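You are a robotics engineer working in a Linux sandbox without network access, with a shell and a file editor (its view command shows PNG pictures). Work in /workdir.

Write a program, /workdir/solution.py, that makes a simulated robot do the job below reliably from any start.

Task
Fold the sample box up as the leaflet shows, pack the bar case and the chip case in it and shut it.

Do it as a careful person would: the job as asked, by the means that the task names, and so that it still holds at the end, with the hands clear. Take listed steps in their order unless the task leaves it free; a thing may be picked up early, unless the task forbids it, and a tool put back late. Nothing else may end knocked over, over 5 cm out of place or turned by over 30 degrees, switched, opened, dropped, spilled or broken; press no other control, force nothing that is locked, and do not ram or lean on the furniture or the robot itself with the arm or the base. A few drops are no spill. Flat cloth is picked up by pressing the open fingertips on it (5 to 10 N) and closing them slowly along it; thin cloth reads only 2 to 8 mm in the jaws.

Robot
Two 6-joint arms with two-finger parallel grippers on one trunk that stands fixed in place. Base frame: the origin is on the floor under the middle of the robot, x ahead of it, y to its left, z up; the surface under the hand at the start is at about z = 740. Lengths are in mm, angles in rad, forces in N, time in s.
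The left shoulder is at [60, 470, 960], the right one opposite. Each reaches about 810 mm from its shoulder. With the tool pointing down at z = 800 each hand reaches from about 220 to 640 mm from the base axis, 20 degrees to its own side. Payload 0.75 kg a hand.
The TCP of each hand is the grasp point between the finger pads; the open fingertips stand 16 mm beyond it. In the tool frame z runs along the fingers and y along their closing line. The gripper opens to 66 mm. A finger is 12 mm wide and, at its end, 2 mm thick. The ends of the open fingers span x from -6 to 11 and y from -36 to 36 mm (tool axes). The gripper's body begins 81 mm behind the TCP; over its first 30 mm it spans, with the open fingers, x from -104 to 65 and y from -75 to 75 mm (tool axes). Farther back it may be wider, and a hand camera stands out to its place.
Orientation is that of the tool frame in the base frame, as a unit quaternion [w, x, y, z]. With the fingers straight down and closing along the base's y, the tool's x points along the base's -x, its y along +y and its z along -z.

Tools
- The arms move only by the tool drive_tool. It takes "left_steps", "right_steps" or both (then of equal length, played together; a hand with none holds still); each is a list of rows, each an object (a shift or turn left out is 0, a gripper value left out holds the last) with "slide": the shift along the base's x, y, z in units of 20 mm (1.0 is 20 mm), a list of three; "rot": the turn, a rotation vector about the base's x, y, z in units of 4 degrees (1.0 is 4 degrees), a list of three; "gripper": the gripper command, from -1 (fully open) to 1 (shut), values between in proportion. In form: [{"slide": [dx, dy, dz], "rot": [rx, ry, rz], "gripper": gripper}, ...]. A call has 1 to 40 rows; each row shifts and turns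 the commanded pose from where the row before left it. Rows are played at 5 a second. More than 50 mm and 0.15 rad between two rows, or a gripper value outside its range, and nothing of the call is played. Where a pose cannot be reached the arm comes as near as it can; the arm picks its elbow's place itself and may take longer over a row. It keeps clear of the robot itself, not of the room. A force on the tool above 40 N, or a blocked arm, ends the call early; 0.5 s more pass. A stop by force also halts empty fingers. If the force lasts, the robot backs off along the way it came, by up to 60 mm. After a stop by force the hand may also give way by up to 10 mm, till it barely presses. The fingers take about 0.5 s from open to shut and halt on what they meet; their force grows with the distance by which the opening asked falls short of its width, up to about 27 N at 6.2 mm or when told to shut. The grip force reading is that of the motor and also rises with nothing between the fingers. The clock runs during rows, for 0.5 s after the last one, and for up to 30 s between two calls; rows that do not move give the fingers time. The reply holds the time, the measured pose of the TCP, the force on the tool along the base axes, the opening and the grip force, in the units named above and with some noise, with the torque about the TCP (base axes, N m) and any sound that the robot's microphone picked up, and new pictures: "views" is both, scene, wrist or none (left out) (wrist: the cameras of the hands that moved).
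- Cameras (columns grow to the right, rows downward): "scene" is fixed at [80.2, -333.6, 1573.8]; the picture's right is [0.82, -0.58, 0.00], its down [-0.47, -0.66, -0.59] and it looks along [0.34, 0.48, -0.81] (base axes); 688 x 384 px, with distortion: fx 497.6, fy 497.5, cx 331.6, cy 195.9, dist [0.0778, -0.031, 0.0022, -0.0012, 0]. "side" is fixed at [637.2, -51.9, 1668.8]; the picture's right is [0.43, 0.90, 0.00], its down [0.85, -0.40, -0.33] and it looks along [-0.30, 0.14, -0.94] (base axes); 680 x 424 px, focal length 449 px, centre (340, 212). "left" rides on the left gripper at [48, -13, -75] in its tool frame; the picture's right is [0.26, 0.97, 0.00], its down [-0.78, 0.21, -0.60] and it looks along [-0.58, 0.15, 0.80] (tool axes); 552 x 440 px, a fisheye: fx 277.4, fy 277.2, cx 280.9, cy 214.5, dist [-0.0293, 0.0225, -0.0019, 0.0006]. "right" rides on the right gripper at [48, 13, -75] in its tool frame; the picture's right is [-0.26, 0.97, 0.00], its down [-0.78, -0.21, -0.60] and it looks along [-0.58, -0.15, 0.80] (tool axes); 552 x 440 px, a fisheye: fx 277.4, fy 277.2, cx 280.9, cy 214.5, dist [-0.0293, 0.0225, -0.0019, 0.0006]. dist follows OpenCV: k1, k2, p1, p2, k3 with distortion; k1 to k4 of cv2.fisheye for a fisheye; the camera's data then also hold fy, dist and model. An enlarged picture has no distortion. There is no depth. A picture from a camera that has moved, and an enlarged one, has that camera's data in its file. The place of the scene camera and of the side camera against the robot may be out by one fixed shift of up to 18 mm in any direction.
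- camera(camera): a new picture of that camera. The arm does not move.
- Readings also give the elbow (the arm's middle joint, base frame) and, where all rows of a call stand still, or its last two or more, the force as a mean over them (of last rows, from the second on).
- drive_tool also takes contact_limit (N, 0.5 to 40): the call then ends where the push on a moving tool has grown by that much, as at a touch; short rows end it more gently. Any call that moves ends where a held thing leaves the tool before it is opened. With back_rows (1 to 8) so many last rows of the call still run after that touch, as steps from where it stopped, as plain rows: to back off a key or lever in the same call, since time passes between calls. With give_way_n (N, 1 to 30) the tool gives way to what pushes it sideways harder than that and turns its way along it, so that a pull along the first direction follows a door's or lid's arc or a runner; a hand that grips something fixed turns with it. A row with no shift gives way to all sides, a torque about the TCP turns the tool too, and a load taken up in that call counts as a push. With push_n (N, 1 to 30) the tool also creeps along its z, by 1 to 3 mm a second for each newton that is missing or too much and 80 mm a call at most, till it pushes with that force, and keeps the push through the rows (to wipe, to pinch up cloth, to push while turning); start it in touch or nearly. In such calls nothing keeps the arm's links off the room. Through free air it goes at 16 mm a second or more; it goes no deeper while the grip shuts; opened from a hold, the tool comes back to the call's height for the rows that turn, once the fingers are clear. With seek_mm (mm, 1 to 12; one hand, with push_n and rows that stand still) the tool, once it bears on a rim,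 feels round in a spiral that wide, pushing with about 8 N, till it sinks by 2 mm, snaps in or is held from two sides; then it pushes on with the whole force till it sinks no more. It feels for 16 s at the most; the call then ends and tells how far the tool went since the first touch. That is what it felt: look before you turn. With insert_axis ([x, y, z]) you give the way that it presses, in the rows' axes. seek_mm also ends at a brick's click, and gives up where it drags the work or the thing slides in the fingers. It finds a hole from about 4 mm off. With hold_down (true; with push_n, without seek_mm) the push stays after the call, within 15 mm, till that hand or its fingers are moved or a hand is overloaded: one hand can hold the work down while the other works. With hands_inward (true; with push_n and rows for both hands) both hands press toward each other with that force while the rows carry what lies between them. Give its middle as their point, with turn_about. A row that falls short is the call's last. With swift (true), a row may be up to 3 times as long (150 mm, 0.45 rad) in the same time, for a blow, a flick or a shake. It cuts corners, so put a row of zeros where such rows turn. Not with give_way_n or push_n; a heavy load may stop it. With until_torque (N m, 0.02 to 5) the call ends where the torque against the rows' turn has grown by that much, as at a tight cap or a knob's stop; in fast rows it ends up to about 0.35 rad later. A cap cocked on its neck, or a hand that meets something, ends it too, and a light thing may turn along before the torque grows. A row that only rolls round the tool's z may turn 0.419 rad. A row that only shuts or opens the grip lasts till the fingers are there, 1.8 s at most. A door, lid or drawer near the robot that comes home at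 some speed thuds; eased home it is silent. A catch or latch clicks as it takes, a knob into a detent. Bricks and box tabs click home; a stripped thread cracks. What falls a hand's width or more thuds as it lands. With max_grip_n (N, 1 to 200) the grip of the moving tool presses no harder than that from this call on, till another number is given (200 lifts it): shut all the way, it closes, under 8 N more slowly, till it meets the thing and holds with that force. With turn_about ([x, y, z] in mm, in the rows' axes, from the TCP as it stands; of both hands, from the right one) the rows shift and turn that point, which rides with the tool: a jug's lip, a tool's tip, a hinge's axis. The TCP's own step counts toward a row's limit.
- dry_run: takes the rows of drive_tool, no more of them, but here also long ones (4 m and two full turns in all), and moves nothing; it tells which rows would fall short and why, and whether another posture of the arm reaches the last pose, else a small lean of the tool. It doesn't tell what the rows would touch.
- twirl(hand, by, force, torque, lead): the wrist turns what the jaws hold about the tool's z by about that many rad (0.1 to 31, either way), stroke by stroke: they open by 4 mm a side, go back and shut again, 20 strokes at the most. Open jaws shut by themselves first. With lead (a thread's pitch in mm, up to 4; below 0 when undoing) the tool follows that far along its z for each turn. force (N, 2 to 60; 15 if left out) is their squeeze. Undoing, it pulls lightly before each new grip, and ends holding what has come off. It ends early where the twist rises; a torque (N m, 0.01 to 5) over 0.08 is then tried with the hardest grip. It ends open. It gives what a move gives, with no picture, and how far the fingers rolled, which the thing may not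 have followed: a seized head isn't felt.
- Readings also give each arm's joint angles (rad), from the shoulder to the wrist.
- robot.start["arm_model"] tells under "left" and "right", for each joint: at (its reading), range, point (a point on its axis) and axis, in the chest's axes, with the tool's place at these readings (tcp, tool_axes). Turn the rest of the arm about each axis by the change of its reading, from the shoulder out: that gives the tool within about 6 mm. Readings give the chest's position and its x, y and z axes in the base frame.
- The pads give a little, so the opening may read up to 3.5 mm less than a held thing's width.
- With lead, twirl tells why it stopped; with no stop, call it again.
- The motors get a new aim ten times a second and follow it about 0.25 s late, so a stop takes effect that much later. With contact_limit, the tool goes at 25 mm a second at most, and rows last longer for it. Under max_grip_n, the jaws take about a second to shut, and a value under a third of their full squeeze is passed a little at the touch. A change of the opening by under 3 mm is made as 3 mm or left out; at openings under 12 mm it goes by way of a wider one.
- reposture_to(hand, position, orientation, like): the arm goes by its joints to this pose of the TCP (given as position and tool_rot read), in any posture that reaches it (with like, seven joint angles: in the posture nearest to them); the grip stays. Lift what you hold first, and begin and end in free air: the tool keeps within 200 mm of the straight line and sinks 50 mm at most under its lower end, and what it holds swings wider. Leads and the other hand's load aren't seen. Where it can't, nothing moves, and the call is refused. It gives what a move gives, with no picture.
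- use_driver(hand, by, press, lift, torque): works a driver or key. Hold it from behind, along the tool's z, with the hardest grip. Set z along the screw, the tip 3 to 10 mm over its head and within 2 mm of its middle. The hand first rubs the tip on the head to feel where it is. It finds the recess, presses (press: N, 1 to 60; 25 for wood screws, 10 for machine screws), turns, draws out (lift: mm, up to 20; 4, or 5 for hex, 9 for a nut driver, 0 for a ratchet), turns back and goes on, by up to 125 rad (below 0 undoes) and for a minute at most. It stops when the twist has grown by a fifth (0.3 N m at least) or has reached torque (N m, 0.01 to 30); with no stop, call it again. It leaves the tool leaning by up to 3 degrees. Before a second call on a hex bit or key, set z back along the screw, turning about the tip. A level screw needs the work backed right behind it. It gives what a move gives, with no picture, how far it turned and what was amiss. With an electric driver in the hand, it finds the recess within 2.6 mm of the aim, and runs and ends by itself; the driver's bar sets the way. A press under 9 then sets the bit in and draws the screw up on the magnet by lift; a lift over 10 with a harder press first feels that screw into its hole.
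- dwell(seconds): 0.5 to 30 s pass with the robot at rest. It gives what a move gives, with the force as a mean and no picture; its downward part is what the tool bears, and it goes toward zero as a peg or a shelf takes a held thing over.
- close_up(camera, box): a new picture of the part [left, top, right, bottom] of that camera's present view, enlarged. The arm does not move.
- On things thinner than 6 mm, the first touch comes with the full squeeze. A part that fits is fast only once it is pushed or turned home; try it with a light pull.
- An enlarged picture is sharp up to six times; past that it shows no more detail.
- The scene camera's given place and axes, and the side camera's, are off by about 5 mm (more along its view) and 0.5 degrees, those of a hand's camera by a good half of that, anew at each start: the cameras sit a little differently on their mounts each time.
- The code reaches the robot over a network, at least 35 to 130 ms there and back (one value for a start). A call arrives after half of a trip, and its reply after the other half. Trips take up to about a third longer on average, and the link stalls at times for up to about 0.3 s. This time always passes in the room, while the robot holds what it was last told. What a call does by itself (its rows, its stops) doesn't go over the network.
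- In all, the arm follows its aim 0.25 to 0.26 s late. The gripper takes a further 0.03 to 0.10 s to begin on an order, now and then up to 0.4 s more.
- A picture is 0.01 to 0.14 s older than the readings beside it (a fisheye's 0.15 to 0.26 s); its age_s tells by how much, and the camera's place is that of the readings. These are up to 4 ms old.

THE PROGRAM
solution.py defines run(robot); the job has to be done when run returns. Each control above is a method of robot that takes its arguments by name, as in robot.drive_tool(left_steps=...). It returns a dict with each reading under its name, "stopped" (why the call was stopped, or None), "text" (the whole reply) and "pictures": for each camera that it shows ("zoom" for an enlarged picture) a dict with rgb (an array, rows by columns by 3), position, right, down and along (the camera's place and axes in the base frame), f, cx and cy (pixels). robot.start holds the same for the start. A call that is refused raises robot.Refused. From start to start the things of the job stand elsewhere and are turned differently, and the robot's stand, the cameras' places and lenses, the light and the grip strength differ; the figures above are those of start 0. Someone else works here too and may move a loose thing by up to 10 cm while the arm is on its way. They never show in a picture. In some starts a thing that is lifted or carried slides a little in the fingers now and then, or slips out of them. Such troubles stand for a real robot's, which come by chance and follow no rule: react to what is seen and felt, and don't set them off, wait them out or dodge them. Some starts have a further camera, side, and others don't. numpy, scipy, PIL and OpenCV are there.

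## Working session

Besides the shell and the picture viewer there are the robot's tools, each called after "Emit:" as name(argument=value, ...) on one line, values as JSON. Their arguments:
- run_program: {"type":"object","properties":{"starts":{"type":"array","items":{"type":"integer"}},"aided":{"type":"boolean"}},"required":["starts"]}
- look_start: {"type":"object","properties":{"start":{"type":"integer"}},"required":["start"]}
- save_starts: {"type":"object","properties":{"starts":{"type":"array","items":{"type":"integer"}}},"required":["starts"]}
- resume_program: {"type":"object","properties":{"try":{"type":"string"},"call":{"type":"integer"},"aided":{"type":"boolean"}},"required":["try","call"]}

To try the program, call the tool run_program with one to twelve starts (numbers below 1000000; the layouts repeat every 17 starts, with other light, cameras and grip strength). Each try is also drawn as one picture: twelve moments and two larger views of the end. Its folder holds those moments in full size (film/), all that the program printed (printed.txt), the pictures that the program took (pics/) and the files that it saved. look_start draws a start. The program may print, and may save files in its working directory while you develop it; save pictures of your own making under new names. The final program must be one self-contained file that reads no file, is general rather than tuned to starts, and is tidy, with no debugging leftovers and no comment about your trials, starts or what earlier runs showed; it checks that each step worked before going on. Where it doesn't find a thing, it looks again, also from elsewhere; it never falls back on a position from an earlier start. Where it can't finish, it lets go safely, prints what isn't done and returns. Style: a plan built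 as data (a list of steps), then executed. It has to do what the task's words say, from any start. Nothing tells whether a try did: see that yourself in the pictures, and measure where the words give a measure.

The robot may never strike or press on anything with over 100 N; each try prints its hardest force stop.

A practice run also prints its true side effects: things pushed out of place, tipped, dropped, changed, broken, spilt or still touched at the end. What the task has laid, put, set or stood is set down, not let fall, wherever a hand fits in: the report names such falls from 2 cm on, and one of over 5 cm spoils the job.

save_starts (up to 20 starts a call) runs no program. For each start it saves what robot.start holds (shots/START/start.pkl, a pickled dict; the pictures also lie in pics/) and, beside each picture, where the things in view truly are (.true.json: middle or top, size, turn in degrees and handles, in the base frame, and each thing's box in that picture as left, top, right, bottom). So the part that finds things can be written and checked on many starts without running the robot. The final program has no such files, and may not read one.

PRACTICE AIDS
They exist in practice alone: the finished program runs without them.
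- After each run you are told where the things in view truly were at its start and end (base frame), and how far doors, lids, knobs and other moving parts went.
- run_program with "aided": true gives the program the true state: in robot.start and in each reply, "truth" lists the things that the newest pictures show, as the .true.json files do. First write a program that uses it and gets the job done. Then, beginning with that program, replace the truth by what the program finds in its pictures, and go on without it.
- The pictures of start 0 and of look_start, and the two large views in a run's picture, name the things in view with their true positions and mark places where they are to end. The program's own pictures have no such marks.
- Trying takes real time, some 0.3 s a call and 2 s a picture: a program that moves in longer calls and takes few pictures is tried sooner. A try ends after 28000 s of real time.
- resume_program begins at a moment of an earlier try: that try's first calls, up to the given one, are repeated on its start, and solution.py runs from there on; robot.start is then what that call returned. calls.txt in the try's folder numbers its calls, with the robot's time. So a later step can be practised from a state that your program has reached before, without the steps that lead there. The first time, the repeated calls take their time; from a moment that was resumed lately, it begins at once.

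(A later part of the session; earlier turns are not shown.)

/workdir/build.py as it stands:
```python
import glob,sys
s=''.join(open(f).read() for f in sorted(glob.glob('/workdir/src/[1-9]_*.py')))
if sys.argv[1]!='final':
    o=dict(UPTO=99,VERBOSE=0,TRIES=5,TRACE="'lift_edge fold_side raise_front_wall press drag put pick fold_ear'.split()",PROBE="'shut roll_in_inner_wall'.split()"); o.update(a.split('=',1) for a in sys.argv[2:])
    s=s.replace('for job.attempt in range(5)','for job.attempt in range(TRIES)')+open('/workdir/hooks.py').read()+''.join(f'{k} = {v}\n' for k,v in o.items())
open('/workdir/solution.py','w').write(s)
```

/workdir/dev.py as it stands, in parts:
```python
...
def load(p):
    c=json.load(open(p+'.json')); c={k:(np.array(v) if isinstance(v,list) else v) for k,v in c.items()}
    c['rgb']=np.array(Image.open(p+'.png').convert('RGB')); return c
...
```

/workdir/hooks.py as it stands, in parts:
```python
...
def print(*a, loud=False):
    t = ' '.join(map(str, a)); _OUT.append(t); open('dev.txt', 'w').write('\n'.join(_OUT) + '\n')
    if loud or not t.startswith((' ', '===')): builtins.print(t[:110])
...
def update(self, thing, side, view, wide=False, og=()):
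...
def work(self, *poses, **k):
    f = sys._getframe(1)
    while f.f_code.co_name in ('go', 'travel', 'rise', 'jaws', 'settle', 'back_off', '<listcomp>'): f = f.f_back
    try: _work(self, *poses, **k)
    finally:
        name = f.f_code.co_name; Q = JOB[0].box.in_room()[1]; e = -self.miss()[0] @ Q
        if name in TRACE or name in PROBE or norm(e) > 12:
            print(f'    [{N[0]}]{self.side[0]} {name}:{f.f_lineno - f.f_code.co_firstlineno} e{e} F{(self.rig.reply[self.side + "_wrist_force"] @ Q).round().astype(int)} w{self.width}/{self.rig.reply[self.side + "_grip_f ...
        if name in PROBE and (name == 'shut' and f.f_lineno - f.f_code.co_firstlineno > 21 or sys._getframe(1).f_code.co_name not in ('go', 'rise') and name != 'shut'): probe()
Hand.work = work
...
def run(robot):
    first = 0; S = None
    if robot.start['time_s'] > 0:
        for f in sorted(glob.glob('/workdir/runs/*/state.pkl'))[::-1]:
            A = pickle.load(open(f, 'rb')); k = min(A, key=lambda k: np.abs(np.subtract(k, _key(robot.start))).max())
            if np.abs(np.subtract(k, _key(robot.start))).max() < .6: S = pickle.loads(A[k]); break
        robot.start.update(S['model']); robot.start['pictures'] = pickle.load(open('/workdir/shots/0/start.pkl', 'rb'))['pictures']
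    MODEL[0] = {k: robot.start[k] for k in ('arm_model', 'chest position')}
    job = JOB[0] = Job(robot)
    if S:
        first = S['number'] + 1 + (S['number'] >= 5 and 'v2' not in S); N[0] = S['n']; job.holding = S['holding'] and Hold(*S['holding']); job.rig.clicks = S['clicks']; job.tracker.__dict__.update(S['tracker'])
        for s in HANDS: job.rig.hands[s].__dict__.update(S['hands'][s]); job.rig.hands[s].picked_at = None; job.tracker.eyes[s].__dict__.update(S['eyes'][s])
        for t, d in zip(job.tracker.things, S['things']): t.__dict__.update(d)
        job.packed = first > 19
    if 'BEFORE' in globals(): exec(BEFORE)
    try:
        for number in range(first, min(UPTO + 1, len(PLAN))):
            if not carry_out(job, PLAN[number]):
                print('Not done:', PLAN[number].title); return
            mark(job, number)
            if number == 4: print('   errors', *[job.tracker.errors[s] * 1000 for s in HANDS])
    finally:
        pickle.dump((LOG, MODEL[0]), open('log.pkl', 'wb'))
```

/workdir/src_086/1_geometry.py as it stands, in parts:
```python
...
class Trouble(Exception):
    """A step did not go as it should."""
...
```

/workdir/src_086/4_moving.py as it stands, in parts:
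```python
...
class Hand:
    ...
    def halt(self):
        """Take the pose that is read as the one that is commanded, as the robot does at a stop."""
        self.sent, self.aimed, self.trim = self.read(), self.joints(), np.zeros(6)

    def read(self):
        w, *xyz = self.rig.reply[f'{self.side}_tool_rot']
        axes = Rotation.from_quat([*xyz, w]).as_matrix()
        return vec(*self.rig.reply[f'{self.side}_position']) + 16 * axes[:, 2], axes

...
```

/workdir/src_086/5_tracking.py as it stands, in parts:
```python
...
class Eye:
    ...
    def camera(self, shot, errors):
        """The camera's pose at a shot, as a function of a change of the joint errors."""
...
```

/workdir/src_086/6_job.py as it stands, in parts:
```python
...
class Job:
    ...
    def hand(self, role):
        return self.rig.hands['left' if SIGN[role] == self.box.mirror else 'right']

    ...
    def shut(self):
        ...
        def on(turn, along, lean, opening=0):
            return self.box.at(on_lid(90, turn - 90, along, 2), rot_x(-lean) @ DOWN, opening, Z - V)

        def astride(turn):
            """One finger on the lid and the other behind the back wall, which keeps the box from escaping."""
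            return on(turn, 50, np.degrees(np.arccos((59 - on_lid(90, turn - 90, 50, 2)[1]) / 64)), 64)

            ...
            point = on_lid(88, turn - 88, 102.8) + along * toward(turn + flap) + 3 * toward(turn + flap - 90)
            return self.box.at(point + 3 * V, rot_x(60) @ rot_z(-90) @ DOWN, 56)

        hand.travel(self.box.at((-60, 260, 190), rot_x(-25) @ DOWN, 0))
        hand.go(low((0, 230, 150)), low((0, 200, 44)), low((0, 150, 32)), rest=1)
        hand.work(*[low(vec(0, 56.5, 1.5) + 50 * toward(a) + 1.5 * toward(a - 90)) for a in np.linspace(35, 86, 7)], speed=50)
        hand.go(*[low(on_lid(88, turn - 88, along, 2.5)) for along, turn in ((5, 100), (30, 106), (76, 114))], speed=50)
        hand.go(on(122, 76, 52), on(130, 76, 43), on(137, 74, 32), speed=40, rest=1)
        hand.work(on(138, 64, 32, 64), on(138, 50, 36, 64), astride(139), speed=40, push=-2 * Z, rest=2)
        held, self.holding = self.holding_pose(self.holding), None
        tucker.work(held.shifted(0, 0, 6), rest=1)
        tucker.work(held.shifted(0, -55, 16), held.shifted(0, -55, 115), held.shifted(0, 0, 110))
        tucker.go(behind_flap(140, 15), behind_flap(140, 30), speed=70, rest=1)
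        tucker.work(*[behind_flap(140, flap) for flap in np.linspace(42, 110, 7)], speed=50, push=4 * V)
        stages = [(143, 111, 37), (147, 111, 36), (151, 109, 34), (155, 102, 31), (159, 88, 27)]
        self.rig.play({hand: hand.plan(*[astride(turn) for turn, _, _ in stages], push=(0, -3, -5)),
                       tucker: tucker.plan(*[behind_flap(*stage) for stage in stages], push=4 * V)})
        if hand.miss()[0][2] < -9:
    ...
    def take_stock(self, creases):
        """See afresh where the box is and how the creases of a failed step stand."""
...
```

```bash
cd /workdir && sed -n 1,39p src/6_job.py; sed -n 104,160p src/6_job.py; sed -n 417,456p src/6_job.py
```

```text
# ---------------------------------------------------------------- the job

U, V, Z = np.eye(3)
SIGN = {'far': 1, 'near': -1, 'back': 1, 'front': -1}
STATIONS = [((330, 300, 215), -60), ((300, 230, 240), 70), ((330, 130, 240), 0), ((400, 200, 240), -130)]
SIDINGS = [Frame((350, -370, 90)), Frame((505, -370, 90))]

Hold = namedtuple('Hold', 'role point lean force opening heading twist', defaults=[56, 90, 0])
ON_FRONT_WALL = Hold('front', (0, -120, 1), 28, 18)
ON_BACK_WALL = Hold('back', (0, 100, 1), 28, 18)
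BY_FAR_SIDE = Hold('back', (72, 20, 41), 30, 16, 44)
IN_BASE = Hold('front', (0, 0, 1), 22, 18)
OVER_INNER_WALL = Hold('front', (0, -48, 61), 55, 16)
ON_WALL_TOP = Hold('front', (0, -52.5, 61), 62, 14)


def toward(angle):
    """The direction of a panel behind the base that has turned up by an angle."""
    return vec(0, cos(angle), sin(angle))


def on_lid(wall, lid, along, off=0):
    """A point along the lid from its hinge, and off it to the outside."""
    return vec(0, 56.5, 1.5) + 58.1 * toward(wall) + along * toward(wall + lid) + off * toward(wall + lid - 90)


class Job:
    def __init__(self, robot):
        self.rig = Rig(robot)
        self.box = sample_box()
        self.cases = {'bar case': case('bar case', 95, 50, BLUE), 'chip case': case('chip case', 80, 52, RED)}
        self.tracker = Tracker(self.rig, [self.box, *self.cases.values()])
        self.holding, self.attempt, self.packed = None, 0, False

    def hand(self, role):
        return self.rig.hands['left' if SIGN[role] == self.box.mirror else 'right']

    # ------------------------------------------------------------ looking

    def rise(self, hand):
        hand.rise(max(130, self.box.extent()[2] + 35) if hand is self.hand('back') else 130)

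    def withdraw(self, hand, station=STATIONS[0]):
        place, heading = station
        pose = hand.own.at(place, rot_z(heading) @ DOWN, 66)
        if norm(pose.in_room()[0] - hand.aim()[0]) > 15:
            self.rise(hand)
            hand.travel(pose)

    def clear_hands(self, station=STATIONS[0]):
        self.release()
        for hand in self.rig.hands.values():
            self.withdraw(hand, station)

    def approach(self, hand, pose, height=60):
        """Come down to a pose, with a last look from above it."""
        hand.travel(pose.shifted(0, 0, height))
        self.look(hand, pose.frame)
        hand.go(pose, rest=1)
        hand.settle()

    def holding_pose(self, hold):
        s = SIGN[hold.role]
        axes = rot_z(hold.twist) @ rot_x(-s * hold.lean) @ rot_z(hold.heading * s) @ DOWN
        return self.box.at(hold.point + 5 * axes[:, 0] * np.sign(axes[2, 0]), axes, hold.opening)

    def press(self, hold):
        hand, pose = self.hand(hold.role), self.holding_pose(hold)
        self.approach(hand, pose if hold == BY_FAR_SIDE else pose.shifted(0, 0, 5), 45)
        self.holding = hold
        if hold == BY_FAR_SIDE:
            hand.jaws(0)
            self.expect_card(hand, 'far side')
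        hand.work(pose.opened(None), push=-hold.force * Z, rest=2)

    def release(self):
        """Lift the holding hand clear before it moves aside, so that it does not drag the box."""
        if self.holding:
            hold, self.holding = self.holding, None
            hand = self.hand(hold.role)
            hand.work(hand.here().shifted(0, 0, 1 if hold == BY_FAR_SIDE else 8), rest=1)
            if hold == BY_FAR_SIDE:
                hand.jaws(24, rest=2)
            hand.rise(130)

    def hold(self, hold):
        """Have one hand keep the box down at the workplace."""
        if hold == self.holding:
            return
        same_hand = hold and self.holding and hold.role == self.holding.role
        self.release()
        if hold:
            if not same_hand:
                self.centre()
            self.press(hold)

    def fold_wing(self, end):
        """Twist a wing up in the grip, then pinch it flat against the lid, as it springs back far."""
        hand, crease, s = self.see_profile('back wall', 'lid'), f'{end} wing', SIGN[end]
        wall, lid, _ = self.chain()
        along, inward = toward(wall + lid), toward(wall + lid + 90)

        def gripped(angle, opening=None, back=0):
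            point = on_lid(wall, lid, 66 + back) + s * (66.7 + 40 * cos(angle)) * U + 40 * sin(angle) * inward
            return self.box.at(point, tool_axes(-along, s * sin(angle) * U - cos(angle) * inward), opening)

        def between(wing, rest, back=0):
            middle, across = np.array([wing + rest, wing - rest]) @ np.array([s * U, inward]) / 2
            return self.box.at(on_lid(wall, lid, 70 + back) + middle, tool_axes(-along, -across), min(66, 2 * norm(across)))

        def pinched(angle, off=0, back=0):
            wing = vec(66.7 + 37 * cos(angle) + 3 * sin(angle), 37 * sin(angle) - 3 * cos(angle) - off)
            rest = vec(np.interp(angle, (45, 90, 120, 160), (60, 52, 44, 34)),
                       np.interp(angle, (45, 90, 120, 145), (-18, -12, -5, -1.5)) - off)
            return between(wing, rest, back)

        start = self.box.angles[crease]
        if start < 55:
            hand.travel(gripped(start, 60, 100))
            hand.go(gripped(start, 60), rest=1)
            hand.jaws(0)
            self.expect_card(hand, crease)
            hand.work(*[gripped(angle) for angle in np.arange(118, start, -6)[::-1]])
            self.rig.wait(3)
            self.expect_card(hand, crease)
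            hand.work(*[gripped(angle) for angle in np.linspace(112, 66, 9)])
            hand.jaws(30, rest=1)
            hand.work(gripped(66, 30, 100))
            self.box.angles[crease], self.box.doubts[crease] = 66, 5.0
        hand.travel(pinched(45, 45, 90))
        hand.work(pinched(45, 45), pinched(45))
        hand.work(*[pinched(angle) for angle in range(52, 158, 7)], rest=2)
        self.rig.wait(8 + 4 * self.attempt)
        hand.work(*[between(vec(36, 57), vec(36, -8), back) for back in (0, 95)], rest=1)
        self.expect(hand, crease, 92, 85)
```

```bash
cd /workdir && sed -i "s/f.f_lineno - f.f_code.co_firstlineno > 21/f.f_lineno - f.f_code.co_firstlineno > 18/" hooks.py && python3 build.py dev "PROBE=['shut']" "TRACE=['fold_wing']" && tail -5 solution.py
```

```text
UPTO = 99
VERBOSE = 0
TRIES = 5
TRACE = ['fold_wing']
PROBE = ['shut']
```

Emit:
run_program(starts=[409,426,808080], aided=true)

```text
start 409: the program ran to its end; ended at 988 s after 554 calls; force stops 0; side effects: none; picture: runs/089_start409/film.png
truly, at the start (base frame, mm): sample box middle [285.0, 24.0, 741.0], turned 10.0 degrees; bar case middle [325.0, -248.0, 748.0], turned -12.0 degrees; sample box inside top [285.0, 26.0, 743.0], turned 10.0 degrees; chip case middle [439.0, -207.0, 748.0], turned -74.0 degrees; sample box back wall middle [271.0, 109.0, 741.0], turned to -0.0 degrees (shut 90.0, open 0.0); sample box right side middle [384.0, 41.0, 741.0], turned to -0.0 degrees (shut 90.0, open 0.0); sample box left side middle [186.0, 8.0, 741.0], turned to -0.0 degrees (shut 90.0, open 0.0); sample box front wall middle [299.0, -60.0, 741.0], turned to -0.0 degrees (shut 90.0, open 0.0); sample box right back ear middle [371.0, 122.0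, 741.0], turned to 0.0 degrees (shut 90.0, open 0.0); sample box left back ear middle [172.0, 89.0, 741.0], turned to 0.0 degrees (shut 90.0, open 0.0); sample box wall top middle [305.0, -92.0, 741.0], turned to -0.0 degrees (shut 90.0, open 0.0); sample box right front ear middle [398.0, -41.0, 741.0], turned to -0.0 degrees (shut 90.0, open 0.0); sample box left front ear middle [200.0, -74.0, 741.0], turned to -0.0 degrees (shut 90.0, open 0.0); sample box lid middle [258.0, 188.0, 741.0], turned to -0.0 degrees (shut 90.0, open 0.0); sample box inner wall middle [310.0, -124.0, 741.0], turned to -0.0 degrees (shut 90.0, open 0.0); sample box right lid wing middle [343.0, 205.0, 741.0], turned to 0.0 degrees (shut 90.0, open 0.0)
truly, at the end (base frame, mm): sample box wall top middle [370.0, -54.0, 799.0], turned to 93.5 degrees (shut 90.0, open 0.0); sample box front wall middle [370.0, -57.0, 771.0], turned to 89.5 degrees (shut 90.0, open 0.0); sample box back wall middle [365.0, 57.0, 771.0], turned to 88.0 degrees (shut 90.0, open 0.0); sample box inner wall middle [370.0, -50.0, 770.0], turned to 85.8 degrees (shut 90.0, open 0.0); sample box left back ear middle [323.0, 51.0, 771.0], turned to 89.9 degrees (shut 90.0, open 0.0); sample box lid flap middle [369.0, -45.0, 770.0], turned to 85.1 degrees (shut 90.0, open 0.0); sample box lid middle [367.0, 7.0, 797.0], turned to 94.7 degrees (shut 90.0, open 0.0); sample box left side middle [296.0, -3.0, 771.0], turned to 89.8 degrees (shut 90.0, open 0.0); sample box left lid wing middle [301.0, 2.0, 777.0], turned to 93.2 degrees (shut 90.0, open 0.0); sample box right lid wing middle [434.0, 8.0, 777.0], turned to 90.8 degrees (shut 90.0, open 0.0); sample box right side middle [439.0, 3.0, 771.0], turned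 to 89.8 degrees (shut 90.0, open 0.0)
truly, parts that move: sample box back wall turns from 90 (shut) to 0 (open) degrees: -0 at the start, -0.9 to 90.5 on the way, 88 at the end; sample box right side turns from 90 (shut) to 0 (open) degrees: -0 at the start, -0 to 143 on the way, 89.8 at the end; sample box left side turns from 90 (shut) to 0 (open) degrees: -0 at the start, -0 to 148.6 on the way, 89.8 at the end; sample box front wall turns from 90 (shut) to 0 (open) degrees: -0 at the start, -1.7 to 90.5 on the way, 89.5 at the end; sample box right back ear turns from 90 (shut) to 0 (open) degrees: 0 at the start, -13.7 to 153.9 on the way, 90.1 at the end; sample box left back ear turns from 90 (shut) to 0 (open) degrees: 0 at the start, -27.8 to 153.9 on the way, 89.9 at the end; sample box wall top turns from 90 (shut) to 0 (open) degrees: -0 at the start, -0.8 to 96.8 on the way, 93.5 at the end; sample box right front ear turns from 90 (shut) to 0 (open) degrees: -0 at the start, -13.6 to 153.8 on the way, 89.6 at the end
pack the bar case: stopped in row 6 (right hand): the held thing left the tool

start 426: the program ran to its end; ended at 1007 s after 546 calls; force stops 0; side effects: none; picture: runs/089_start426/film.png
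truly, at the start (base frame, mm): sample box middle [285.0, 24.0, 741.0], turned 10.0 degrees; bar case middle [325.0, -248.0, 748.0], turned -12.0 degrees; sample box inside top [285.0, 26.0, 743.0], turned 10.0 degrees; chip case middle [439.0, -207.0, 748.0], turned -74.0 degrees; sample box right side middle [384.0, 41.0, 741.0], turned to -0.0 degrees (shut 90.0, open 0.0); sample box right front ear middle [398.0, -40.0, 741.0], turned to -0.0 degrees (shut 90.0, open 0.0); sample box front wall middle [299.0, -60.0, 741.0], turned to -0.0 degrees (shut 90.0, open 0.0); sample box right back ear middle [371.0, 122.0, 741.0], turned to 0.0 degrees (shut 90.0, open 0.0); sample box back wall middle [271.0, 109.0, 741.0], turned to -0.0 degrees (shut 90.0, open 0.0); sample box wall top middle [305.0, -92.0, 741.0], turned to -0.0 degrees (shut 90.0, open 0.0); sample box inner wall middle [310.0, -124.0, 741.0], turned to -0.0 degrees (shut 90.0, open 0.0); sample box left side middle [186.0, 8.0, 741.0], turned to -0.0 degrees (shut 90.0, open 0.0); sample box left front ear middle [200.0, -74.0, 741.0], turned to -0.0 degrees (shut 90.0, open 0.0); sample box right lid wing middle [343.0, 205.0, 741.0], turned to 0.0 degrees (shut 90.0, open 0.0); sample box lid middle [258.0, 188.0, 741.0], turned to -0.0 degrees (shut 90.0, open 0.0); sample box left back ear middle [172.0, 89.0, 741.0], turned to 0.0 degrees (shut 90.0, open 0.0)
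truly, at the end (base frame, mm): sample box middle [370.0, -12.0, 741.0], turned 5.0 degrees; sample box wall top middle [374.0, -65.0, 799.0], turned to 94.8 degrees (shut 90.0, open 0.0); sample box front wall middle [375.0, -68.0, 771.0], turned to 89.6 degrees (shut 90.0, open 0.0); sample box inner wall middle [374.0, -61.0, 770.0], turned to 84.5 degrees (shut 90.0, open 0.0); sample box lid flap middle [374.0, -57.0, 769.0], turned to 84.5 degrees (shut 90.0, open 0.0); sample box back wall middle [365.0, 46.0, 771.0], turned to 88.0 degrees (shut 90.0, open 0.0); sample box left back ear middle [323.0, 38.0, 771.0], turned to 89.5 degrees (shut 90.0, open 0.0); sample box lid middle [369.0, -5.0, 796.0], turned to 95.3 degrees (shut 90.0, open 0.0); sample box left side middle [298.0, -18.0, 771.0], turned to 89.9 degrees (shut 90.0, open 0.0); sample box left lid wing middle [304.0, -12.0, 776.0], turned to 94.7 degrees (shut 90.0, open 0.0); sample box right side middle [441.0, -5.0, 771.0], turned to 89.9 degrees (shut 90.0, open 0.0)
truly, parts that move: sample box right side turns from 90 (shut) to 0 (open) degrees: -0 at the start, -0 to 144.7 on the way, 89.9 at the end; sample box right front ear turns from 90 (shut) to 0 (open) degrees: -0 at the start, -18 to 153.7 on the way, 89.6 at the end; sample box front wall turns from 90 (shut) to 0 (open) degrees: -0 at the start, -3.9 to 90.5 on the way, 89.6 at the end; sample box right back ear turns from 90 (shut) to 0 (open) degrees: 0 at the start, -18.2 to 153.1 on the way, 89.5 at the end; sample box back wall turns from 90 (shut) to 0 (open) degrees: -0 at the start, -1.3 to 90.4 on the way, 88 at the end; sample box wall top turns from 90 (shut) to 0 (open) degrees: -0 at the start, -0.9 to 97.1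 on the way, 94.8 at the end; sample box inner wall turns from 90 (shut) to 0 (open) degrees: -0 at the start, -0 to 101.6 on the way, 84.5 at the end; sample box left side turns from 90 (shut) to 0 (open) degrees: -0 at the start, -0 to 148.9 on the way, 89.9 at the end

start 808080: the program ran to its end; ended at 921 s after 538 calls; force stops 0; side effects: none; picture: runs/089_start808080/film.png
truly, at the start (base frame, mm): sample box middle [371.0, 103.0, 741.0], turned -3.0 degrees; bar case middle [460.0, -229.0, 748.0], turned 35.0 degrees; sample box inside top [371.0, 105.0, 743.0], turned -3.0 degrees; chip case middle [613.0, -116.0, 748.0], turned 148.0 degrees; sample box inner wall middle [363.0, -47.0, 741.0], turned to -0.0 degrees (shut 90.0, open 0.0); sample box wall top middle [365.0, -15.0, 741.0], turned to -0.0 degrees (shut 90.0, open 0.0); sample box left side middle [271.0, 108.0, 741.0], turned to -0.0 degrees (shut 90.0, open 0.0); sample box left front ear middle [266.0, 26.0, 741.0], turned to -0.0 degrees (shut 90.0, open 0.0); sample box left back ear middle [275.0, 191.0, 741.0], turned to 0.0 degrees (shut 90.0, open 0.0); sample box front wall middle [367.0, 17.0, 741.0], turned to -0.0 degrees (shut 90.0, open 0.0); sample box right front ear middle [467.0, 15.0, 741.0], turned to -0.0 degrees (shut 90.0, open 0.0); sample box back wall middle [376.0, 189.0, 741.0], turned to -0.0 degrees (shut 90.0, open 0.0); sample box left lid wing middle [293.0, 276.0, 741.0], turned to 0.0 degrees (shut 90.0, open 0.0); sample box right side middle [472.0, 98.0, 741.0], turned to -0.0 degrees (shut 90.0, open 0.0); sample box lid middle [380.0, 269.0, 741.0], turned to -0.0 degrees (shut 90.0, open 0.0); sample box right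 back ear middle [476.0, 180.0, 741.0], turned to 0.0 degrees (shut 90.0, open 0.0)
truly, at the end (base frame, mm): sample box wall top middle [356.0, -61.0, 799.0], turned to 94.5 degrees (shut 90.0, open 0.0); sample box front wall middle [356.0, -64.0, 771.0], turned to 89.5 degrees (shut 90.0, open 0.0); sample box inner wall middle [357.0, -57.0, 770.0], turned to 84.8 degrees (shut 90.0, open 0.0); sample box left back ear middle [321.0, 49.0, 771.0], turned to 89.5 degrees (shut 90.0, open 0.0); sample box lid flap middle [357.0, -52.0, 769.0], turned to 84.5 degrees (shut 90.0, open 0.0); sample box back wall middle [363.0, 50.0, 771.0], turned to 88.0 degrees (shut 90.0, open 0.0); sample box lid middle [360.0, 0.0, 797.0], turned to 95.3 degrees (shut 90.0, open 0.0); sample box left lid wing middle [295.0, 2.0, 776.0], turned to 95.2 degrees (shut 90.0, open 0.0); sample box left side middle [288.0, -3.0, 771.0], turned to 89.9 degrees (shut 90.0, open 0.0); sample box right side middle [431.0, -12.0, 771.0], turned to 89.9 degrees (shut 90.0, open 0.0); sample box right lid wing middle [426.0, -6.0, 776.0], turned to 93.8 degrees (shut 90.0, open 0.0); leaflet middle [740.0, 193.0, 873.0], turned -73.0 degrees
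truly, parts that move: sample box inner wall turns from 90 (shut) to 0 (open) degrees: -0 at the start, -0 to 104.5 on the way, 84.8 at the end; sample box wall top turns from 90 (shut) to 0 (open) degrees: -0 at the start, -0.6 to 97.1 on the way, 94.5 at the end; sample box left side turns from 90 (shut) to 0 (open) degrees: -0 at the start, -0 to 149 on the way, 89.9 at the end; sample box left front ear turns from 90 (shut) to 0 (open) degrees: -0 at the start, -29.1 to 153.2 on the way, 89.6 at the end; sample box left back ear turns from 90 (shut) to 0 (open) degrees: 0 at the start, -29.5 to 153.4 on the way, 89.5 at the end; sample box front wall turns from 90 (shut) to 0 (open) degrees: -0 at the start, -2 to 90.5 on the way, 89.5 at the end; sample box right front ear turns from 90 (shut) to 0 (open) degrees: -0 at the start, -16.4 to 153.5 on the way, 89.6 at the end; sample box back wall turns from 90 (shut) to 0 (open) degrees: -0 at the start, -0.7 to 90.5 on the way, 88 at the end
pack the chip case: the chip case is not as it was
```

```bash
cd /workdir; for s in 409 426 808080; do echo "## $s"; grep -E "errors|=== 20 " runs/089_start$s/dev.txt;  awk '/=== 20 /{f=1} f' runs/089_start$s/dev.txt | grep -v "^===" | cut -c1-130 | awk '/shut:/{g=1} g' | tail -28 | head -24; done
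```

```text
## 409
=== 4 learn the errors of both hands | call 129 t 208
   errors [-13.8  -4.6   7.4  37.4  -5.   13.1] [-25.4  -9.9   9.1  18.6  36.1 -57.4]
=== 20 pack the chip case | call 503 t 901
       box 367 0 742 1.0 0 bw=86 lid=8 nbe=89
    [521]l shut:21 e[ 1.3 -0.2 -0.7] F[-1  3 -5] w0.0/25.9
       box 367 -2 744 1.0 3 bw=90 lid=17
    [523]l shut:22 e[-0.5 -0.9  4.9] F[-6 10  1] w0.0/25.9
       box 367 -2 744 1.0 2 lid=41
    [525]l shut:23 e[-2.   0.5 -4.2] F[ 1 -2  5] w64.0/0.8
       box 367 -3 743 1.0 1 lid=48
    [527]r shut:25 e[ 2.  -1.  -0.7] F[-2  0 -5] w55.8/0.1
       box 367 -6 741 1.0 0 lid=46
    [529]r shut:26 e[ 2.  -1.1  2.7] F[-7 -6  2] w55.8/0.0
       box 367 -6 741 1.0 0 
    [531]r shut:27 e[1.4 0.5 1. ] F[0 2 3] w55.8/0.1
       box 367 -6 741 1.0 0 
    [533]r shut:28 e[-0.3  0.2  1.8] F[-6 -9  4] w55.8/0.1
       box 369 -1 741 3.0 0 bw=84 f=114 lid=62
    [535]l both e[-0.2  2.4 -6.7] F[-4  7  4]
    [535]r both e[-1.5  0.9 -0.3] F[ 6  0 -5]
       box 368 0 741 3.0 0 bw=87 f=99 lid=79
    [537]r shut:34 e[-0.8  0.7 -1.2] F[ 7  4 -7] w55.8/0.1
       box 367 0 741 3.0 0 f=97
    [539]l shut:35 e[-3.3  1.7 -4.1] F[-5  8  7] w64.2/1.5
       box 367 0 741 3.0 0 bw=89 f=86 lid=94 nbe=91
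    [542]l shut:37 e[-2.8  1.4 -3.9] F[ 5 -8 -6] w64.0/0.0
       box 367 0 741 3.0 0 
## 426
=== 4 learn the errors of both hands | call 139 t 232
   errors [-7.5 -5.5 10.  41.6 -7.  21.4] [-21.9 -14.1  17.1  19.   35.9 -53.8]
=== 20 pack the chip case | call 496 t 919
       box 370 -13 742 4.0 0 bw=84 fbe=90 lid=9 nbe=89
    [513]l shut:21 e[ 3.1 -2.  -1. ] F[ 1  2 -6] w0.0/23.5
       box 370 -13 742 4.0 0 bw=90 lid=21
    [515]l shut:22 e[-1.5  0.1  5.2] F[-7 10  1] w0.0/23.2
       box 370 -13 741 4.0 0 lid=42
    [517]l shut:23 e[-1.2  0.3 -5. ] F[ 0 -2  4] w63.8/0.2
       box 370 -13 741 4.0 0 lid=49
    [519]r shut:25 e[0.5 1.1 0.9] F[ 1  1 -5] w55.9/0.0
       box 370 -14 741 4.0 0 
    [521]r shut:26 e[ 1.2 -0.2  1.7] F[-7 -4  2] w55.9/0.1
       box 370 -14 741 4.0 0 
    [523]r shut:27 e[1.3 0.1 1.7] F[2 1 2] w55.9/0.1
       box 370 -14 741 4.0 0 
    [525]r shut:28 e[ 0.6 -0.3  2.3] F[-6 -9  4] w55.9/0.2
       box 370 -12 741 5.0 0 bw=84 f=113 lid=62
    [527]l both e[-1.   1.8 -4.5] F[-3 10  6]
    [527]r both e[-3.4  1.1 -1.3] F[ 8  1 -7]
       box 370 -12 741 5.0 0 bw=87 f=102 lid=76
    [529]r shut:34 e[-0.6 -0.2 -1. ] F[ 7  3 -6] w55.9/0.1
       box 370 -12 741 5.0 0 f=97
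    [531]l shut:35 e[-3.2  2.8 -3.6] F[-7  7  7] w64.1/1.4
       box 370 -12 741 5.0 0 bw=89 f=85 lid=95
    [534]l shut:37 e[-1.7  0.6 -5. ] F[ 7 -7 -6] w63.8/0.1
       box 370 -12 741 5.0 0 
## 808080
=== 4 learn the errors of both hands | call 109 t 159
   errors [ -0.4  -7.4  11.3  -6.  -18.1  31.3] [  8.6  -6.7   4.7 -31.7  -8.1 -56.5]
=== 20 pack the chip case | call 486 t 838
       box 358 -8 741 -4.0 0 bw=85 fbe=89 lid=8 nbe=89
    [505]l shut:21 e[ 1.8 -1.  -1.4] F[ 0  2 -6] w0.0/25.9
       box 358 -8 742 -4.0 0 bw=90 lid=21
    [507]l shut:22 e[-1.7  0.7  5.6] F[-6  9  1] w0.0/25.4
       box 358 -8 741 -4.0 0 lid=41
    [509]l shut:23 e[-1.2  0.6 -3.3] F[ 1 -1  4] w64.0/0.6
       box 358 -8 741 -4.0 0 lid=48
    [511]r shut:25 e[0.6 0.3 2.3] F[ 5  4 -6] w55.9/0.1
       box 358 -9 741 -5.0 0 
    [513]r shut:26 e[-0.8  0.2  3.1] F[-4 -6  0] w55.9/0.0
       box 358 -9 741 -5.0 0 
    [515]r shut:27 e[-1.3 -0.2  2.6] F[0 1 3] w55.9/0.1
       box 358 -9 741 -5.0 0 
    [517]r shut:28 e[-0.   2.4  0. ] F[-4 -9  4] w55.9/0.0
       box 360 -7 741 -4.0 0 bw=84 f=120 lid=61
    [519]l both e[-1.  -0.7 -2.3] F[-4  8  5]
    [519]r both e[-2.2  2.9  0.9] F[ 6  2 -6]
       box 360 -7 741 -4.0 0 bw=90 f=118 lid=69
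    [521]r shut:34 e[ 2.   2.3 -1.9] F[ 6  4 -6] w55.9/0.0
       box 360 -7 741 -4.0 0 f=103
    [523]l shut:35 e[-2.7  0.4 -4.6] F[-6  6  7] w64.0/1.2
       box 359 -7 741 -4.0 0 fbe=91 f=87 lid=93 nbe=91
    [526]l shut:37 e[-1.6  0.2 -5.7] F[ 7 -6 -6] w63.8/0.0
       box 360 -7 741 -4.0 0 bw=88 fbe=90 f=84 lid=95 nbe=90
```

```bash
cd /workdir && python3 - <<'E'
from PIL import Image
a=Image.open('runs/086_start409/film/10_953s.png').convert('RGB').crop((220,80,420,280)).resize((700,700),Image.LANCZOS)
import glob
fs=sorted(glob.glob('runs/088_start409/pics/*.png'));print(fs)
W=Image.new('RGB',(1400,700));W.paste(a,(0,0))
b=Image.open([f for f in fs if 'left' in f][-1]).convert('RGB').resize((700,558));W.paste(b,(700,0));W.save('/tmp/m.png')
E
cat > solution.py <<'E'
def run(robot):
    s = robot.start
    for k in ('left_position','left_width','left_wrist_force','right_position','right_width','right_wrist_force'):
        print(k, s.get(k))
    for cam in ('scene','side','left','right'):
        r = robot.camera(camera=cam)
E
```

```text
['runs/088_start409/pics/529_scene.png', 'runs/088_start409/pics/530_side.png', 'runs/088_start409/pics/531_left.png', 'runs/088_start409/pics/532_right.png']
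```

View /tmp/m.png

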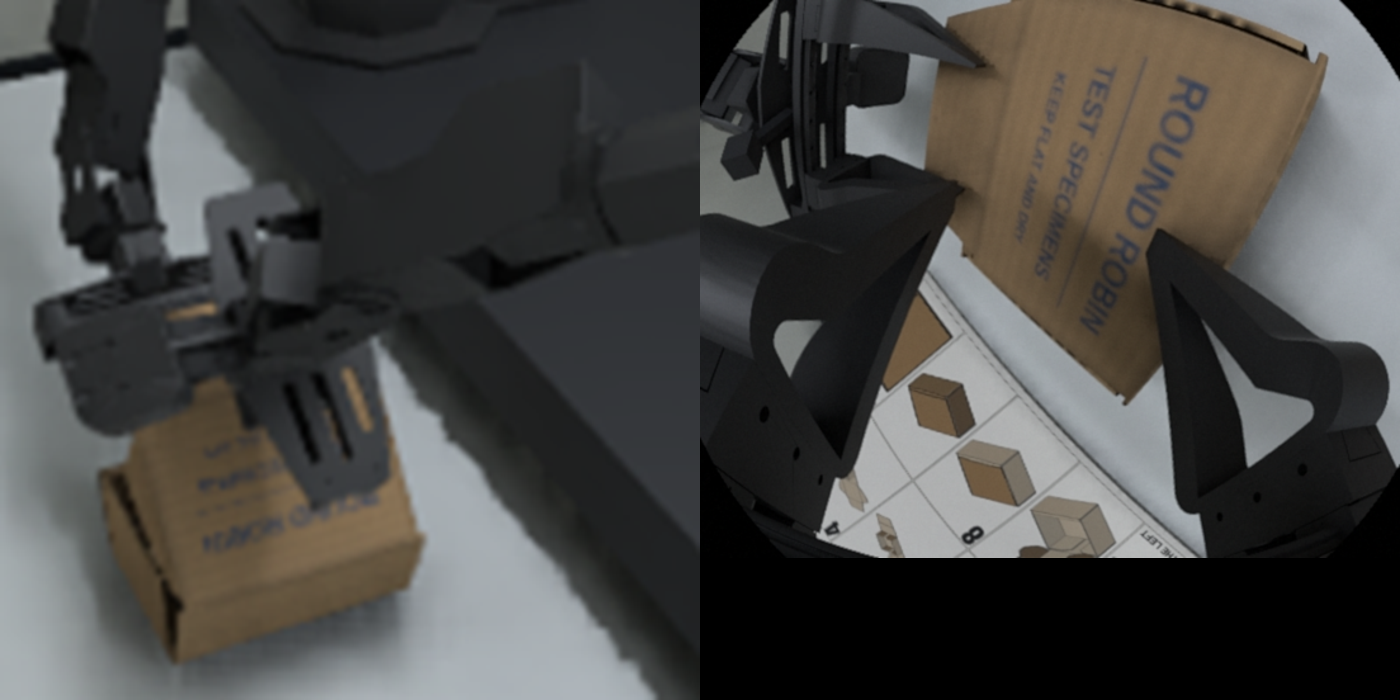

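Emit:
resume_program(try="086_start409", call=471, aided=true)

```text
start 409: the program ran to its end; ended at 876 s after 4 calls; force stops 0; side effects: sample box roll is still touched; sample box lid is still touched; sample box flap is still touched; picture: runs/090_start409/film.png
truly, at the start (base frame, mm): sample box middle [285.0, 24.0, 741.0], turned 10.0 degrees; bar case middle [325.0, -248.0, 748.0], turned -12.0 degrees; sample box inside top [285.0, 26.0, 743.0], turned 10.0 degrees; chip case middle [439.0, -207.0, 748.0], turned -74.0 degrees; sample box back wall middle [271.0, 109.0, 741.0], turned to -0.0 degrees (shut 90.0, open 0.0); sample box right side middle [384.0, 41.0, 741.0], turned to -0.0 degrees (shut 90.0, open 0.0); sample box left side middle [186.0, 8.0, 741.0], turned to -0.0 degrees (shut 90.0, open 0.0); sample box front wall middle [299.0, -60.0, 741.0], turned to -0.0 degrees (shut 90.0, open 0.0); sample box right back ear middle [371.0, 122.0, 741.0], turned to 0.0 degrees (shut 90.0, open 0.0); sample box left back ear middle [172.0, 89.0, 741.0], turned to 0.0 degrees (shut 90.0, open 0.0); sample box wall top middle [305.0, -92.0, 741.0], turned to -0.0 degrees (shut 90.0, open 0.0); sample box right front ear middle [398.0, -41.0, 741.0], turned to -0.0 degrees (shut 90.0, open 0.0); sample box left front ear middle [200.0, -74.0, 741.0], turned to -0.0 degrees (shut 90.0, open 0.0); sample box lid middle [258.0, 188.0, 741.0], turned to -0.0 degrees (shut 90.0, open 0.0); sample box inner wall middle [310.0, -124.0, 741.0], turned to -0.0 degrees (shut 90.0, open 0.0); sample box right lid wing middle [343.0, 205.0, 741.0], turned to 0.0 degrees (shut 90.0, open 0.0)
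truly, at the end (base frame, mm): sample box middle [364.0, -7.0, 741.0], turned 3.0 degrees; bar case middle [363.0, -3.0, 751.0], turned 4.0 degrees; sample box wall top middle [368.0, -61.0, 799.0], turned to 94.9 degrees (shut 90.0, open 0.0); sample box lid middle [363.0, 11.0, 826.0], turned to 64.5 degrees (shut 90.0, open 0.0); sample box lid flap middle [367.0, -56.0, 844.0], turned to 52.1 degrees (shut 90.0, open 0.0); sample box front wall middle [368.0, -64.0, 771.0], turned to 89.5 degrees (shut 90.0, open 0.0); sample box inner wall middle [367.0, -57.0, 770.0], turned to 84.4 degrees (shut 90.0, open 0.0); sample box back wall middle [361.0, 52.0, 770.0], turned to 84.3 degrees (shut 90.0, open 0.0); sample box right lid wing middle [431.0, 2.0, 810.0], turned to 91.1 degrees (shut 90.0, open 0.0); sample box left lid wing middle [299.0, -5.0, 810.0], turned to 96.3 degrees (shut 90.0, open 0.0); sample box left back ear middle [320.0, 44.0, 770.0], turned to 89.5 degrees (shut 90.0, open 0.0); sample box right side middle [435.0, -3.0, 771.0], turned to 91.0 degrees (shut 90.0, open 0.0); sample box left side middle [293.0, -11.0, 771.0], turned to 90.6 degrees (shut 90.0, open 0.0); leaflet middle [680.0, 27.0, 873.0], turned -91.0 degrees
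truly, parts that move: sample box back wall turns from 90 (shut) to 0 (open) degrees: -0 at the start, -0.5 to 90.5 on the way, 84.3 at the end; sample box right side turns from 90 (shut) to 0 (open) degrees: -0 at the start, -0 to 143.8 on the way, 91 at the end; sample box left side turns from 90 (shut) to 0 (open) degrees: -0 at the start, -0 to 148.9 on the way, 90.6 at the end; sample box front wall turns from 90 (shut) to 0 (open) degrees: -0 at the start, -0.8 to 90.5 on the way, 89.5 at the end; sample box right back ear turns from 90 (shut) to 0 (open) degrees: 0 at the start, -15.4 to 154.4 on the way, 90 at the end; sample box left back ear turns from 90 (shut) to 0 (open) degrees: 0 at the start, -29 to 153.9 on the way, 89.5 at the end; sample box wall top turns from 90 (shut) to 0 (open) degrees: -0 at the start, -0.8 to 97.5 on the way, 94.9 at the end; sample box right front ear turns from 90 (shut) to 0 (open) degrees: -0 at the start, -15.1 to 154.5 on the way, 89.6 at the end
left_position [355.8, 23.5, 845.6]
left_width 61.0
left_wrist_force [-6.1, 4.1, 28.1]
right_position [363.8, -67.6, 800.9]
right_width 55.8
right_wrist_force [0.7, 2.2, 15.5]
```

```bash
cd /workdir; grep -n "class Hand" src/*.py; awk '/^class Pose/,/^class Rig/' src/5_*.py | head -170; ls src
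```

```text
src/4_moving.py:17:class Hand:
1_geometry.py
2_models.py
3_sight.py
4_moving.py
5_tracking.py
6_job.py
```

```bash
cd /workdir && sed -n 1,175p src/4_moving.py; grep -n -A32 "^class Pose" src/1_geometry.py
```

```text
# ---------------------------------------------------------------- moving

ROOM = Frame()
ROW = 0.2


def row_between(start, end):
    """The row that takes the commanded pose of the fingertips toward an end, and the pose that it reaches."""
    grasp = [tips - 16 * axes[:, 2] for tips, axes in (start, end)]
    shift, turn = grasp[1] - grasp[0], rotvec(end[1] @ start[1].T)
    share = 1 / max(1, norm(shift) / 48, norm(turn) / 0.145)
    axes = rotation(share * turn) @ start[1]
    row = {'slide': (share * shift / 20).tolist(), 'rot': (np.degrees(share * turn) / 4).tolist()}
    return row, (grasp[0] + share * shift + 16 * axes[:, 2], axes)


class Hand:
    """One arm, and the commands that bring its fingertips to a pose in spite of its soft joints."""
    LAG = vec(2.6, 18.8, 8, 2.6, 3.4, 3.3) / 1000           # rad by which friction holds a joint back
    STIFFNESS = vec(150, 300, 230, 70, 50, 15) * 1000       # N mm per rad
    SAG = vec(0, 35, -10, 0, 3, 0) / 1000                   # rad, and below per mm of the hand's lever
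    SAG_BY_LEVER = vec(0, -80, -10, 50, 160, 0) / 1e6

    def __init__(self, rig, side):
        self.rig, self.side = rig, side
        self.arm = Arm(rig.reply['arm_model'][side], vec(*rig.reply['chest position']))
        self.own = Frame(mirror=1 if side == 'left' else -1)
        self.errors, self.sense = np.zeros((2, 6))
        self.picked_at = None
        self.halt()

    def halt(self):
        """Take the pose that is read as the one that is commanded, as the robot does at a stop."""
        self.sent, self.aimed, self.trim = self.read(), self.joints(), np.zeros(6)

    def read(self):
        w, *xyz = self.rig.reply[f'{self.side}_tool_rot']
        axes = Rotation.from_quat([*xyz, w]).as_matrix()
        return vec(*self.rig.reply[f'{self.side}_position']) + 16 * axes[:, 2], axes

    def joints(self):
        return self.arm.inverse(*self.read(), vec(*self.rig.reply[f'{self.side}_joint angles'])[Arm.JOINTS])

    @property
    def width(self):
        return self.rig.reply[f'{self.side}_width']

    def aim(self):
        return self.arm.forward(self.aimed + self.errors)[:2]

    def here(self):
        tips, axes = self.aim()
        return Pose(ROOM, tips - vec(0, 0, TABLE), axes, None)

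    def miss(self):
        """The shift and the turn from where the hand is to where it is meant to be."""
        (tips, axes), (true_tips, true_axes, _) = self.aim(), self.arm.forward(self.joints() + self.errors)
        return tips - true_tips, rotvec(axes @ true_axes.T)

    def ease(self, pose):
        return self.arm.ease(*pose.in_room())

    def command(self, joints, sense, push):
        """The pose to command for true joints that are reached in a sense while exerting a force."""
        _, axes, jacobian = self.arm.forward(joints)
        lever = -jacobian[2] - np.cross(jacobian[3:].T, -110 * axes[:, 2])[:, 2]
        give = self.SAG + self.SAG_BY_LEVER * lever + self.LAG * sense + jacobian[:3].T @ push / self.STIFFNESS
        tips, axes, _ = self.arm.forward(joints - self.errors + give)
        return tips + self.trim[:3], rotation(self.trim[3:]) @ axes

    def plan(self, *poses, speed=120, spin=32, push=(0, 0, 0), rest=0):
        """The commands that pass through poses in straight lines, exerting a force given in their frame, and then rest."""
        push = poses[0].frame.in_room()[1] @ vec(*push)
        (tips, axes), joints, commands = self.aim(), self.joints() + self.errors, []
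        for pose in poses:
            end_tips, end_axes = pose.in_room()
            shift, turn = end_tips - tips, rotvec(end_axes @ axes.T)
            count = int(max(norm(shift) / speed, np.degrees(norm(turn)) / spin) / ROW - 1e-6) + 1
            for share in np.arange(1, count + 1) / count:
                change = self.arm.inverse(tips + share * shift, rotation(share * turn) @ axes, joints) - joints
                joints = joints + change
                sense = self.sense = np.where(np.abs(change) > 4e-4, np.sign(change), self.sense)
                if push.any():
                    strain = self.arm.forward(joints)[2][:3].T @ push / self.STIFFNESS
                    sense = np.where(np.abs(change) > 3e-3, sense, 0.7 * np.clip(2 * strain / self.LAG, -1, 1))
                commands.append((self.command(joints, sense, push), pose.opening))
            tips, axes = end_tips, end_axes
        for row in range(rest):
            commands.append((self.command(joints, 0, push) if push.any() and row >= 2 else commands[-1][0], None))
        self.aimed = joints - self.errors
        return commands

    def rows(self, commands):
        """The rows that carry commands out, and the commanded pose before and after each."""
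        rows, sent = [], [self.sent]
        for target, opening in commands:
            row, reached = row_between(sent[-1], target)
            rows.append(row if opening is None else {**row, 'gripper': float(np.clip(1 - opening / 33, -1, 1))})
            sent.append(reached)
        return rows, sent

    def work(self, *poses, squeeze=200, **how):
        self.rig.play({self: self.plan(*poses, **how)}, squeeze)

    def go(self, *poses, gain=1.0, **how):
        """Move through free air, and trim later commands by the miss."""
        self.work(*poses, **how)
        shift, turn = self.miss()
        self.trim += gain * np.r_[np.clip(shift, -8, 8), 0.5 * turn]

    def settle(self):
        for _ in range(3):
            if norm(self.miss()[0]) > 0.8:
                self.go(self.here(), gain=0.6)

    def travel(self, pose, speed=200):
        """Go straight to a pose, turning the tool the way that the joints allow."""
        if self.ease(pose) < -0.2:
            raise Trouble(f'the {self.side} hand cannot reach there')
        (start, _), end = self.aim(), pose.in_room()
        first, last = self.aimed + self.errors, self.arm.solve(*end)
        count = int(np.abs(last - first).max() / 0.4) + 1
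        way = [Pose(ROOM, start + share * (end[0] - start) - vec(0, 0, TABLE),
                    self.arm.forward(first + share * (last - first))[1], pose.opening)
               for share in np.arange(1, count) / count]
        self.go(*way, pose, speed=speed, rest=1)

    def jaws(self, opening, rest=3):
        self.work(self.here().opened(opening), rest=rest)

    def rise(self, height, speed=120):
        here = self.here()
        if here.tips[2] < height - 1:
            self.work(here.shifted(0, 0, height - here.tips[2]), speed=speed)

    def back_off(self, distance):
        here = self.here()
        self.work(here.shifted(*-distance * here.axes[:, 2]), speed=80)


class Rig:
    """The robot, its latest readings and its two hands."""

    def __init__(self, robot):
        self.robot, self.reply, self.clicks = robot, robot.start, 0
        self.hands = {side: Hand(self, side) for side in HANDS}

    def call(self, name, **arguments):
        try:
            reply = getattr(self.robot, name)(**arguments)
        except self.robot.Refused as refusal:
            raise Trouble(f'{name} was refused: {refusal}') from refusal
        if 'left_position' in reply:
            self.reply = reply
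        self.clicks += sum(line.count('click') for line in reply['text'].splitlines() if line.startswith('heard'))
        return reply

    def wait(self, seconds):
        self.call('dwell', seconds=seconds)

    def picture(self, camera):
        return self.call('camera', camera=camera)['pictures'][camera]

    def play(self, plans, squeeze=200):
        """Play each hand's commands, all of one length, together, with a limit on the grip's force."""
        while left := min(map(len, plans.values())):
            parts = {hand: hand.rows(commands[:40]) for hand, commands in plans.items()}
            steps = {f'{hand.side}_steps': rows for hand, (rows, _) in parts.items()}
            reply = self.call('drive_tool', max_grip_n=squeeze, **steps)
            stop, done = reply['stopped'], min(left, 40)
            if stop and ('left the tool' not in stop or any(hand.picked_at and hand.width < 40 for hand in plans)):
                for hand in self.hands.values():
                    hand.halt()
                raise Trouble(stop.split(';')[0])
            if stop and (row := re.search(r'row (\d+)', stop)):
101:class Pose(namedtuple('Pose', 'frame tips axes opening')):
102-    """The middle between the fingertips and the tool's axes in a frame; an opening of None keeps the jaws."""
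103-
104-    def shifted(self, *shift):
105-        return self._replace(tips=self.tips + shift)
106-
107-    def opened(self, opening):
108-        return self._replace(opening=opening)
109-
110-    def in_room(self):
111-        origin, axes = self.frame.in_room()
112-        return origin + axes @ self.tips, axes @ self.axes * vec(1, self.frame.mirror, 1)
113-
114-
115-class Arm:
116-    """Kinematics from the six moving joints to the middle between the fingertips."""
117-    JOINTS = [0, 1, 3, 4, 5, 6]
118-
119-    def __init__(self, model, chest):
120-        self.zero = np.array(model['at'])[self.JOINTS]
121-        self.limits = np.array(model['range'])[self.JOINTS]
122-        self.points = np.array(model['point'])[self.JOINTS] + chest
123-        self.axes = unit(np.array(model['axis'])[self.JOINTS])
124-        self.tool = Rotation.from_matrix(np.array(model['tool_axes']).T).as_matrix()
125-        self.tips = np.array(model['tcp']) + chest + 16 * self.tool[:, 2]
126-
127-    def forward(self, joints):
128-        """The tips' place, the tool's axes and the Jacobian (shift above, turn below)."""
129-        turn, shift, points, axes = np.eye(3), np.zeros(3), [], []
130-        for point, axis, angle in zip(self.points, self.axes, np.degrees(joints - self.zero)):
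131-            points.append(turn @ point + shift)
132-            axes.append(turn @ axis)
133-            turn = turn @ about(axis, angle)
```

```bash
cd /workdir && python3 - <<'E'
s=open('hooks.py').read()
s=s.replace("""        robot.start.update(S['model'])""","""        if 'FORCE' in globals(): S = max(map(pickle.loads, pickle.load(open(FORCE[0], 'rb')).values()), key=lambda S: S['number'] == FORCE[1])
        robot.start.update(S['model'])""")
open('hooks.py','w').write(s)
E
cat > mk409.sh <<'E'
python3 build.py dev "PROBE=['shut']" "TRACE=[]" TRIES=${1:-1} "FORCE=('/workdir/runs/089_start409/state.pkl',20)" "BEFORE='[h.halt() for h in job.rig.hands.values()]; job.take_stock(())'"
E
sh mk409.sh && python3 - <<'E'
s=open('/workdir/solution.py').read()
old="        hand.work(on(138, 64, 32, 64), on(138, 50, 36, 64), astride(139), speed=40, push=-2 * Z, rest=2)\n"
new="""        hand.work(on(138, 64, 32, 64), speed=40, push=-2 * Z)
        hand.work(on(138, 50, 36, 64), speed=40, push=-2 * Z)
        hand.work(astride(139), speed=40, push=-2 * Z, rest=2)
        raise Trouble('probe ends')
"""
assert old in s
open('/workdir/solution.py','w').write(s.replace(old,new))
E
sed -n 552,565p src/6_job.py; sed -n 198,219p src/6_job.py
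```

```text
    def pack(self, name, floor):
        """Lay a case lengthwise on the box's floor or on the other case."""
        thing = self.cases[name]
        self.centre()
        hand, _ = self.pick(thing, (0,), floor)
        pose = max((self.grip_pose(self.box, heading, 0).shifted(0, 3.5, floor) for heading in (0, 180)), key=hand.ease)
        over_the_lid = [pose.shifted(-35, 0, self.box.extent()[2] + 22 - floor)] if hand is self.hand('back') else []
        self.put(hand, thing, *over_the_lid, pose.shifted(0, 0, 78 - floor), pose)
        thing.pose, thing.level, self.packed = self.box.pose.copy(), TABLE + floor, True
        if locate(thing, [self.tracker.view(hand.side)], [thing.pose[2]], 12)[0] < 0.5:
            raise Trouble(f'the {name} does not lie in the box')

    # ------------------------------------------------------------ shutting

    def centre(self):
        """Bring the box to where both hands reach all of it, keeping it from swinging out to the leaflet.

        Till its near side is up, it has to lie far enough out for a hand to fit between it and the robot.
        """
        x, slack, skew = (382, 7, 5) if self.box.angles['near side'] < 60 else (360, 10, 10)
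        for turn in range(9):
            self.clear_hands()
            for hand in self.rig.hands.values():
                self.look(hand, self.box, wide=turn > 0)
            crooked = abs(self.box.pose[2]) > skew and self.box.angles['front wall'] < 15
            place = vec(np.clip(505 - self.box.extent()[0], 300, x) if crooked else x, 0)
            if (np.abs(place - self.box.pose[:2]) > (20 if crooked else slack, 15)).any():
                (self.tow if self.packed else self.slide)(place)
            elif crooked:
                self.straighten()
            else:
                return
        raise Trouble('the box does not come to the workplace')

    # ------------------------------------------------------------ folding
```

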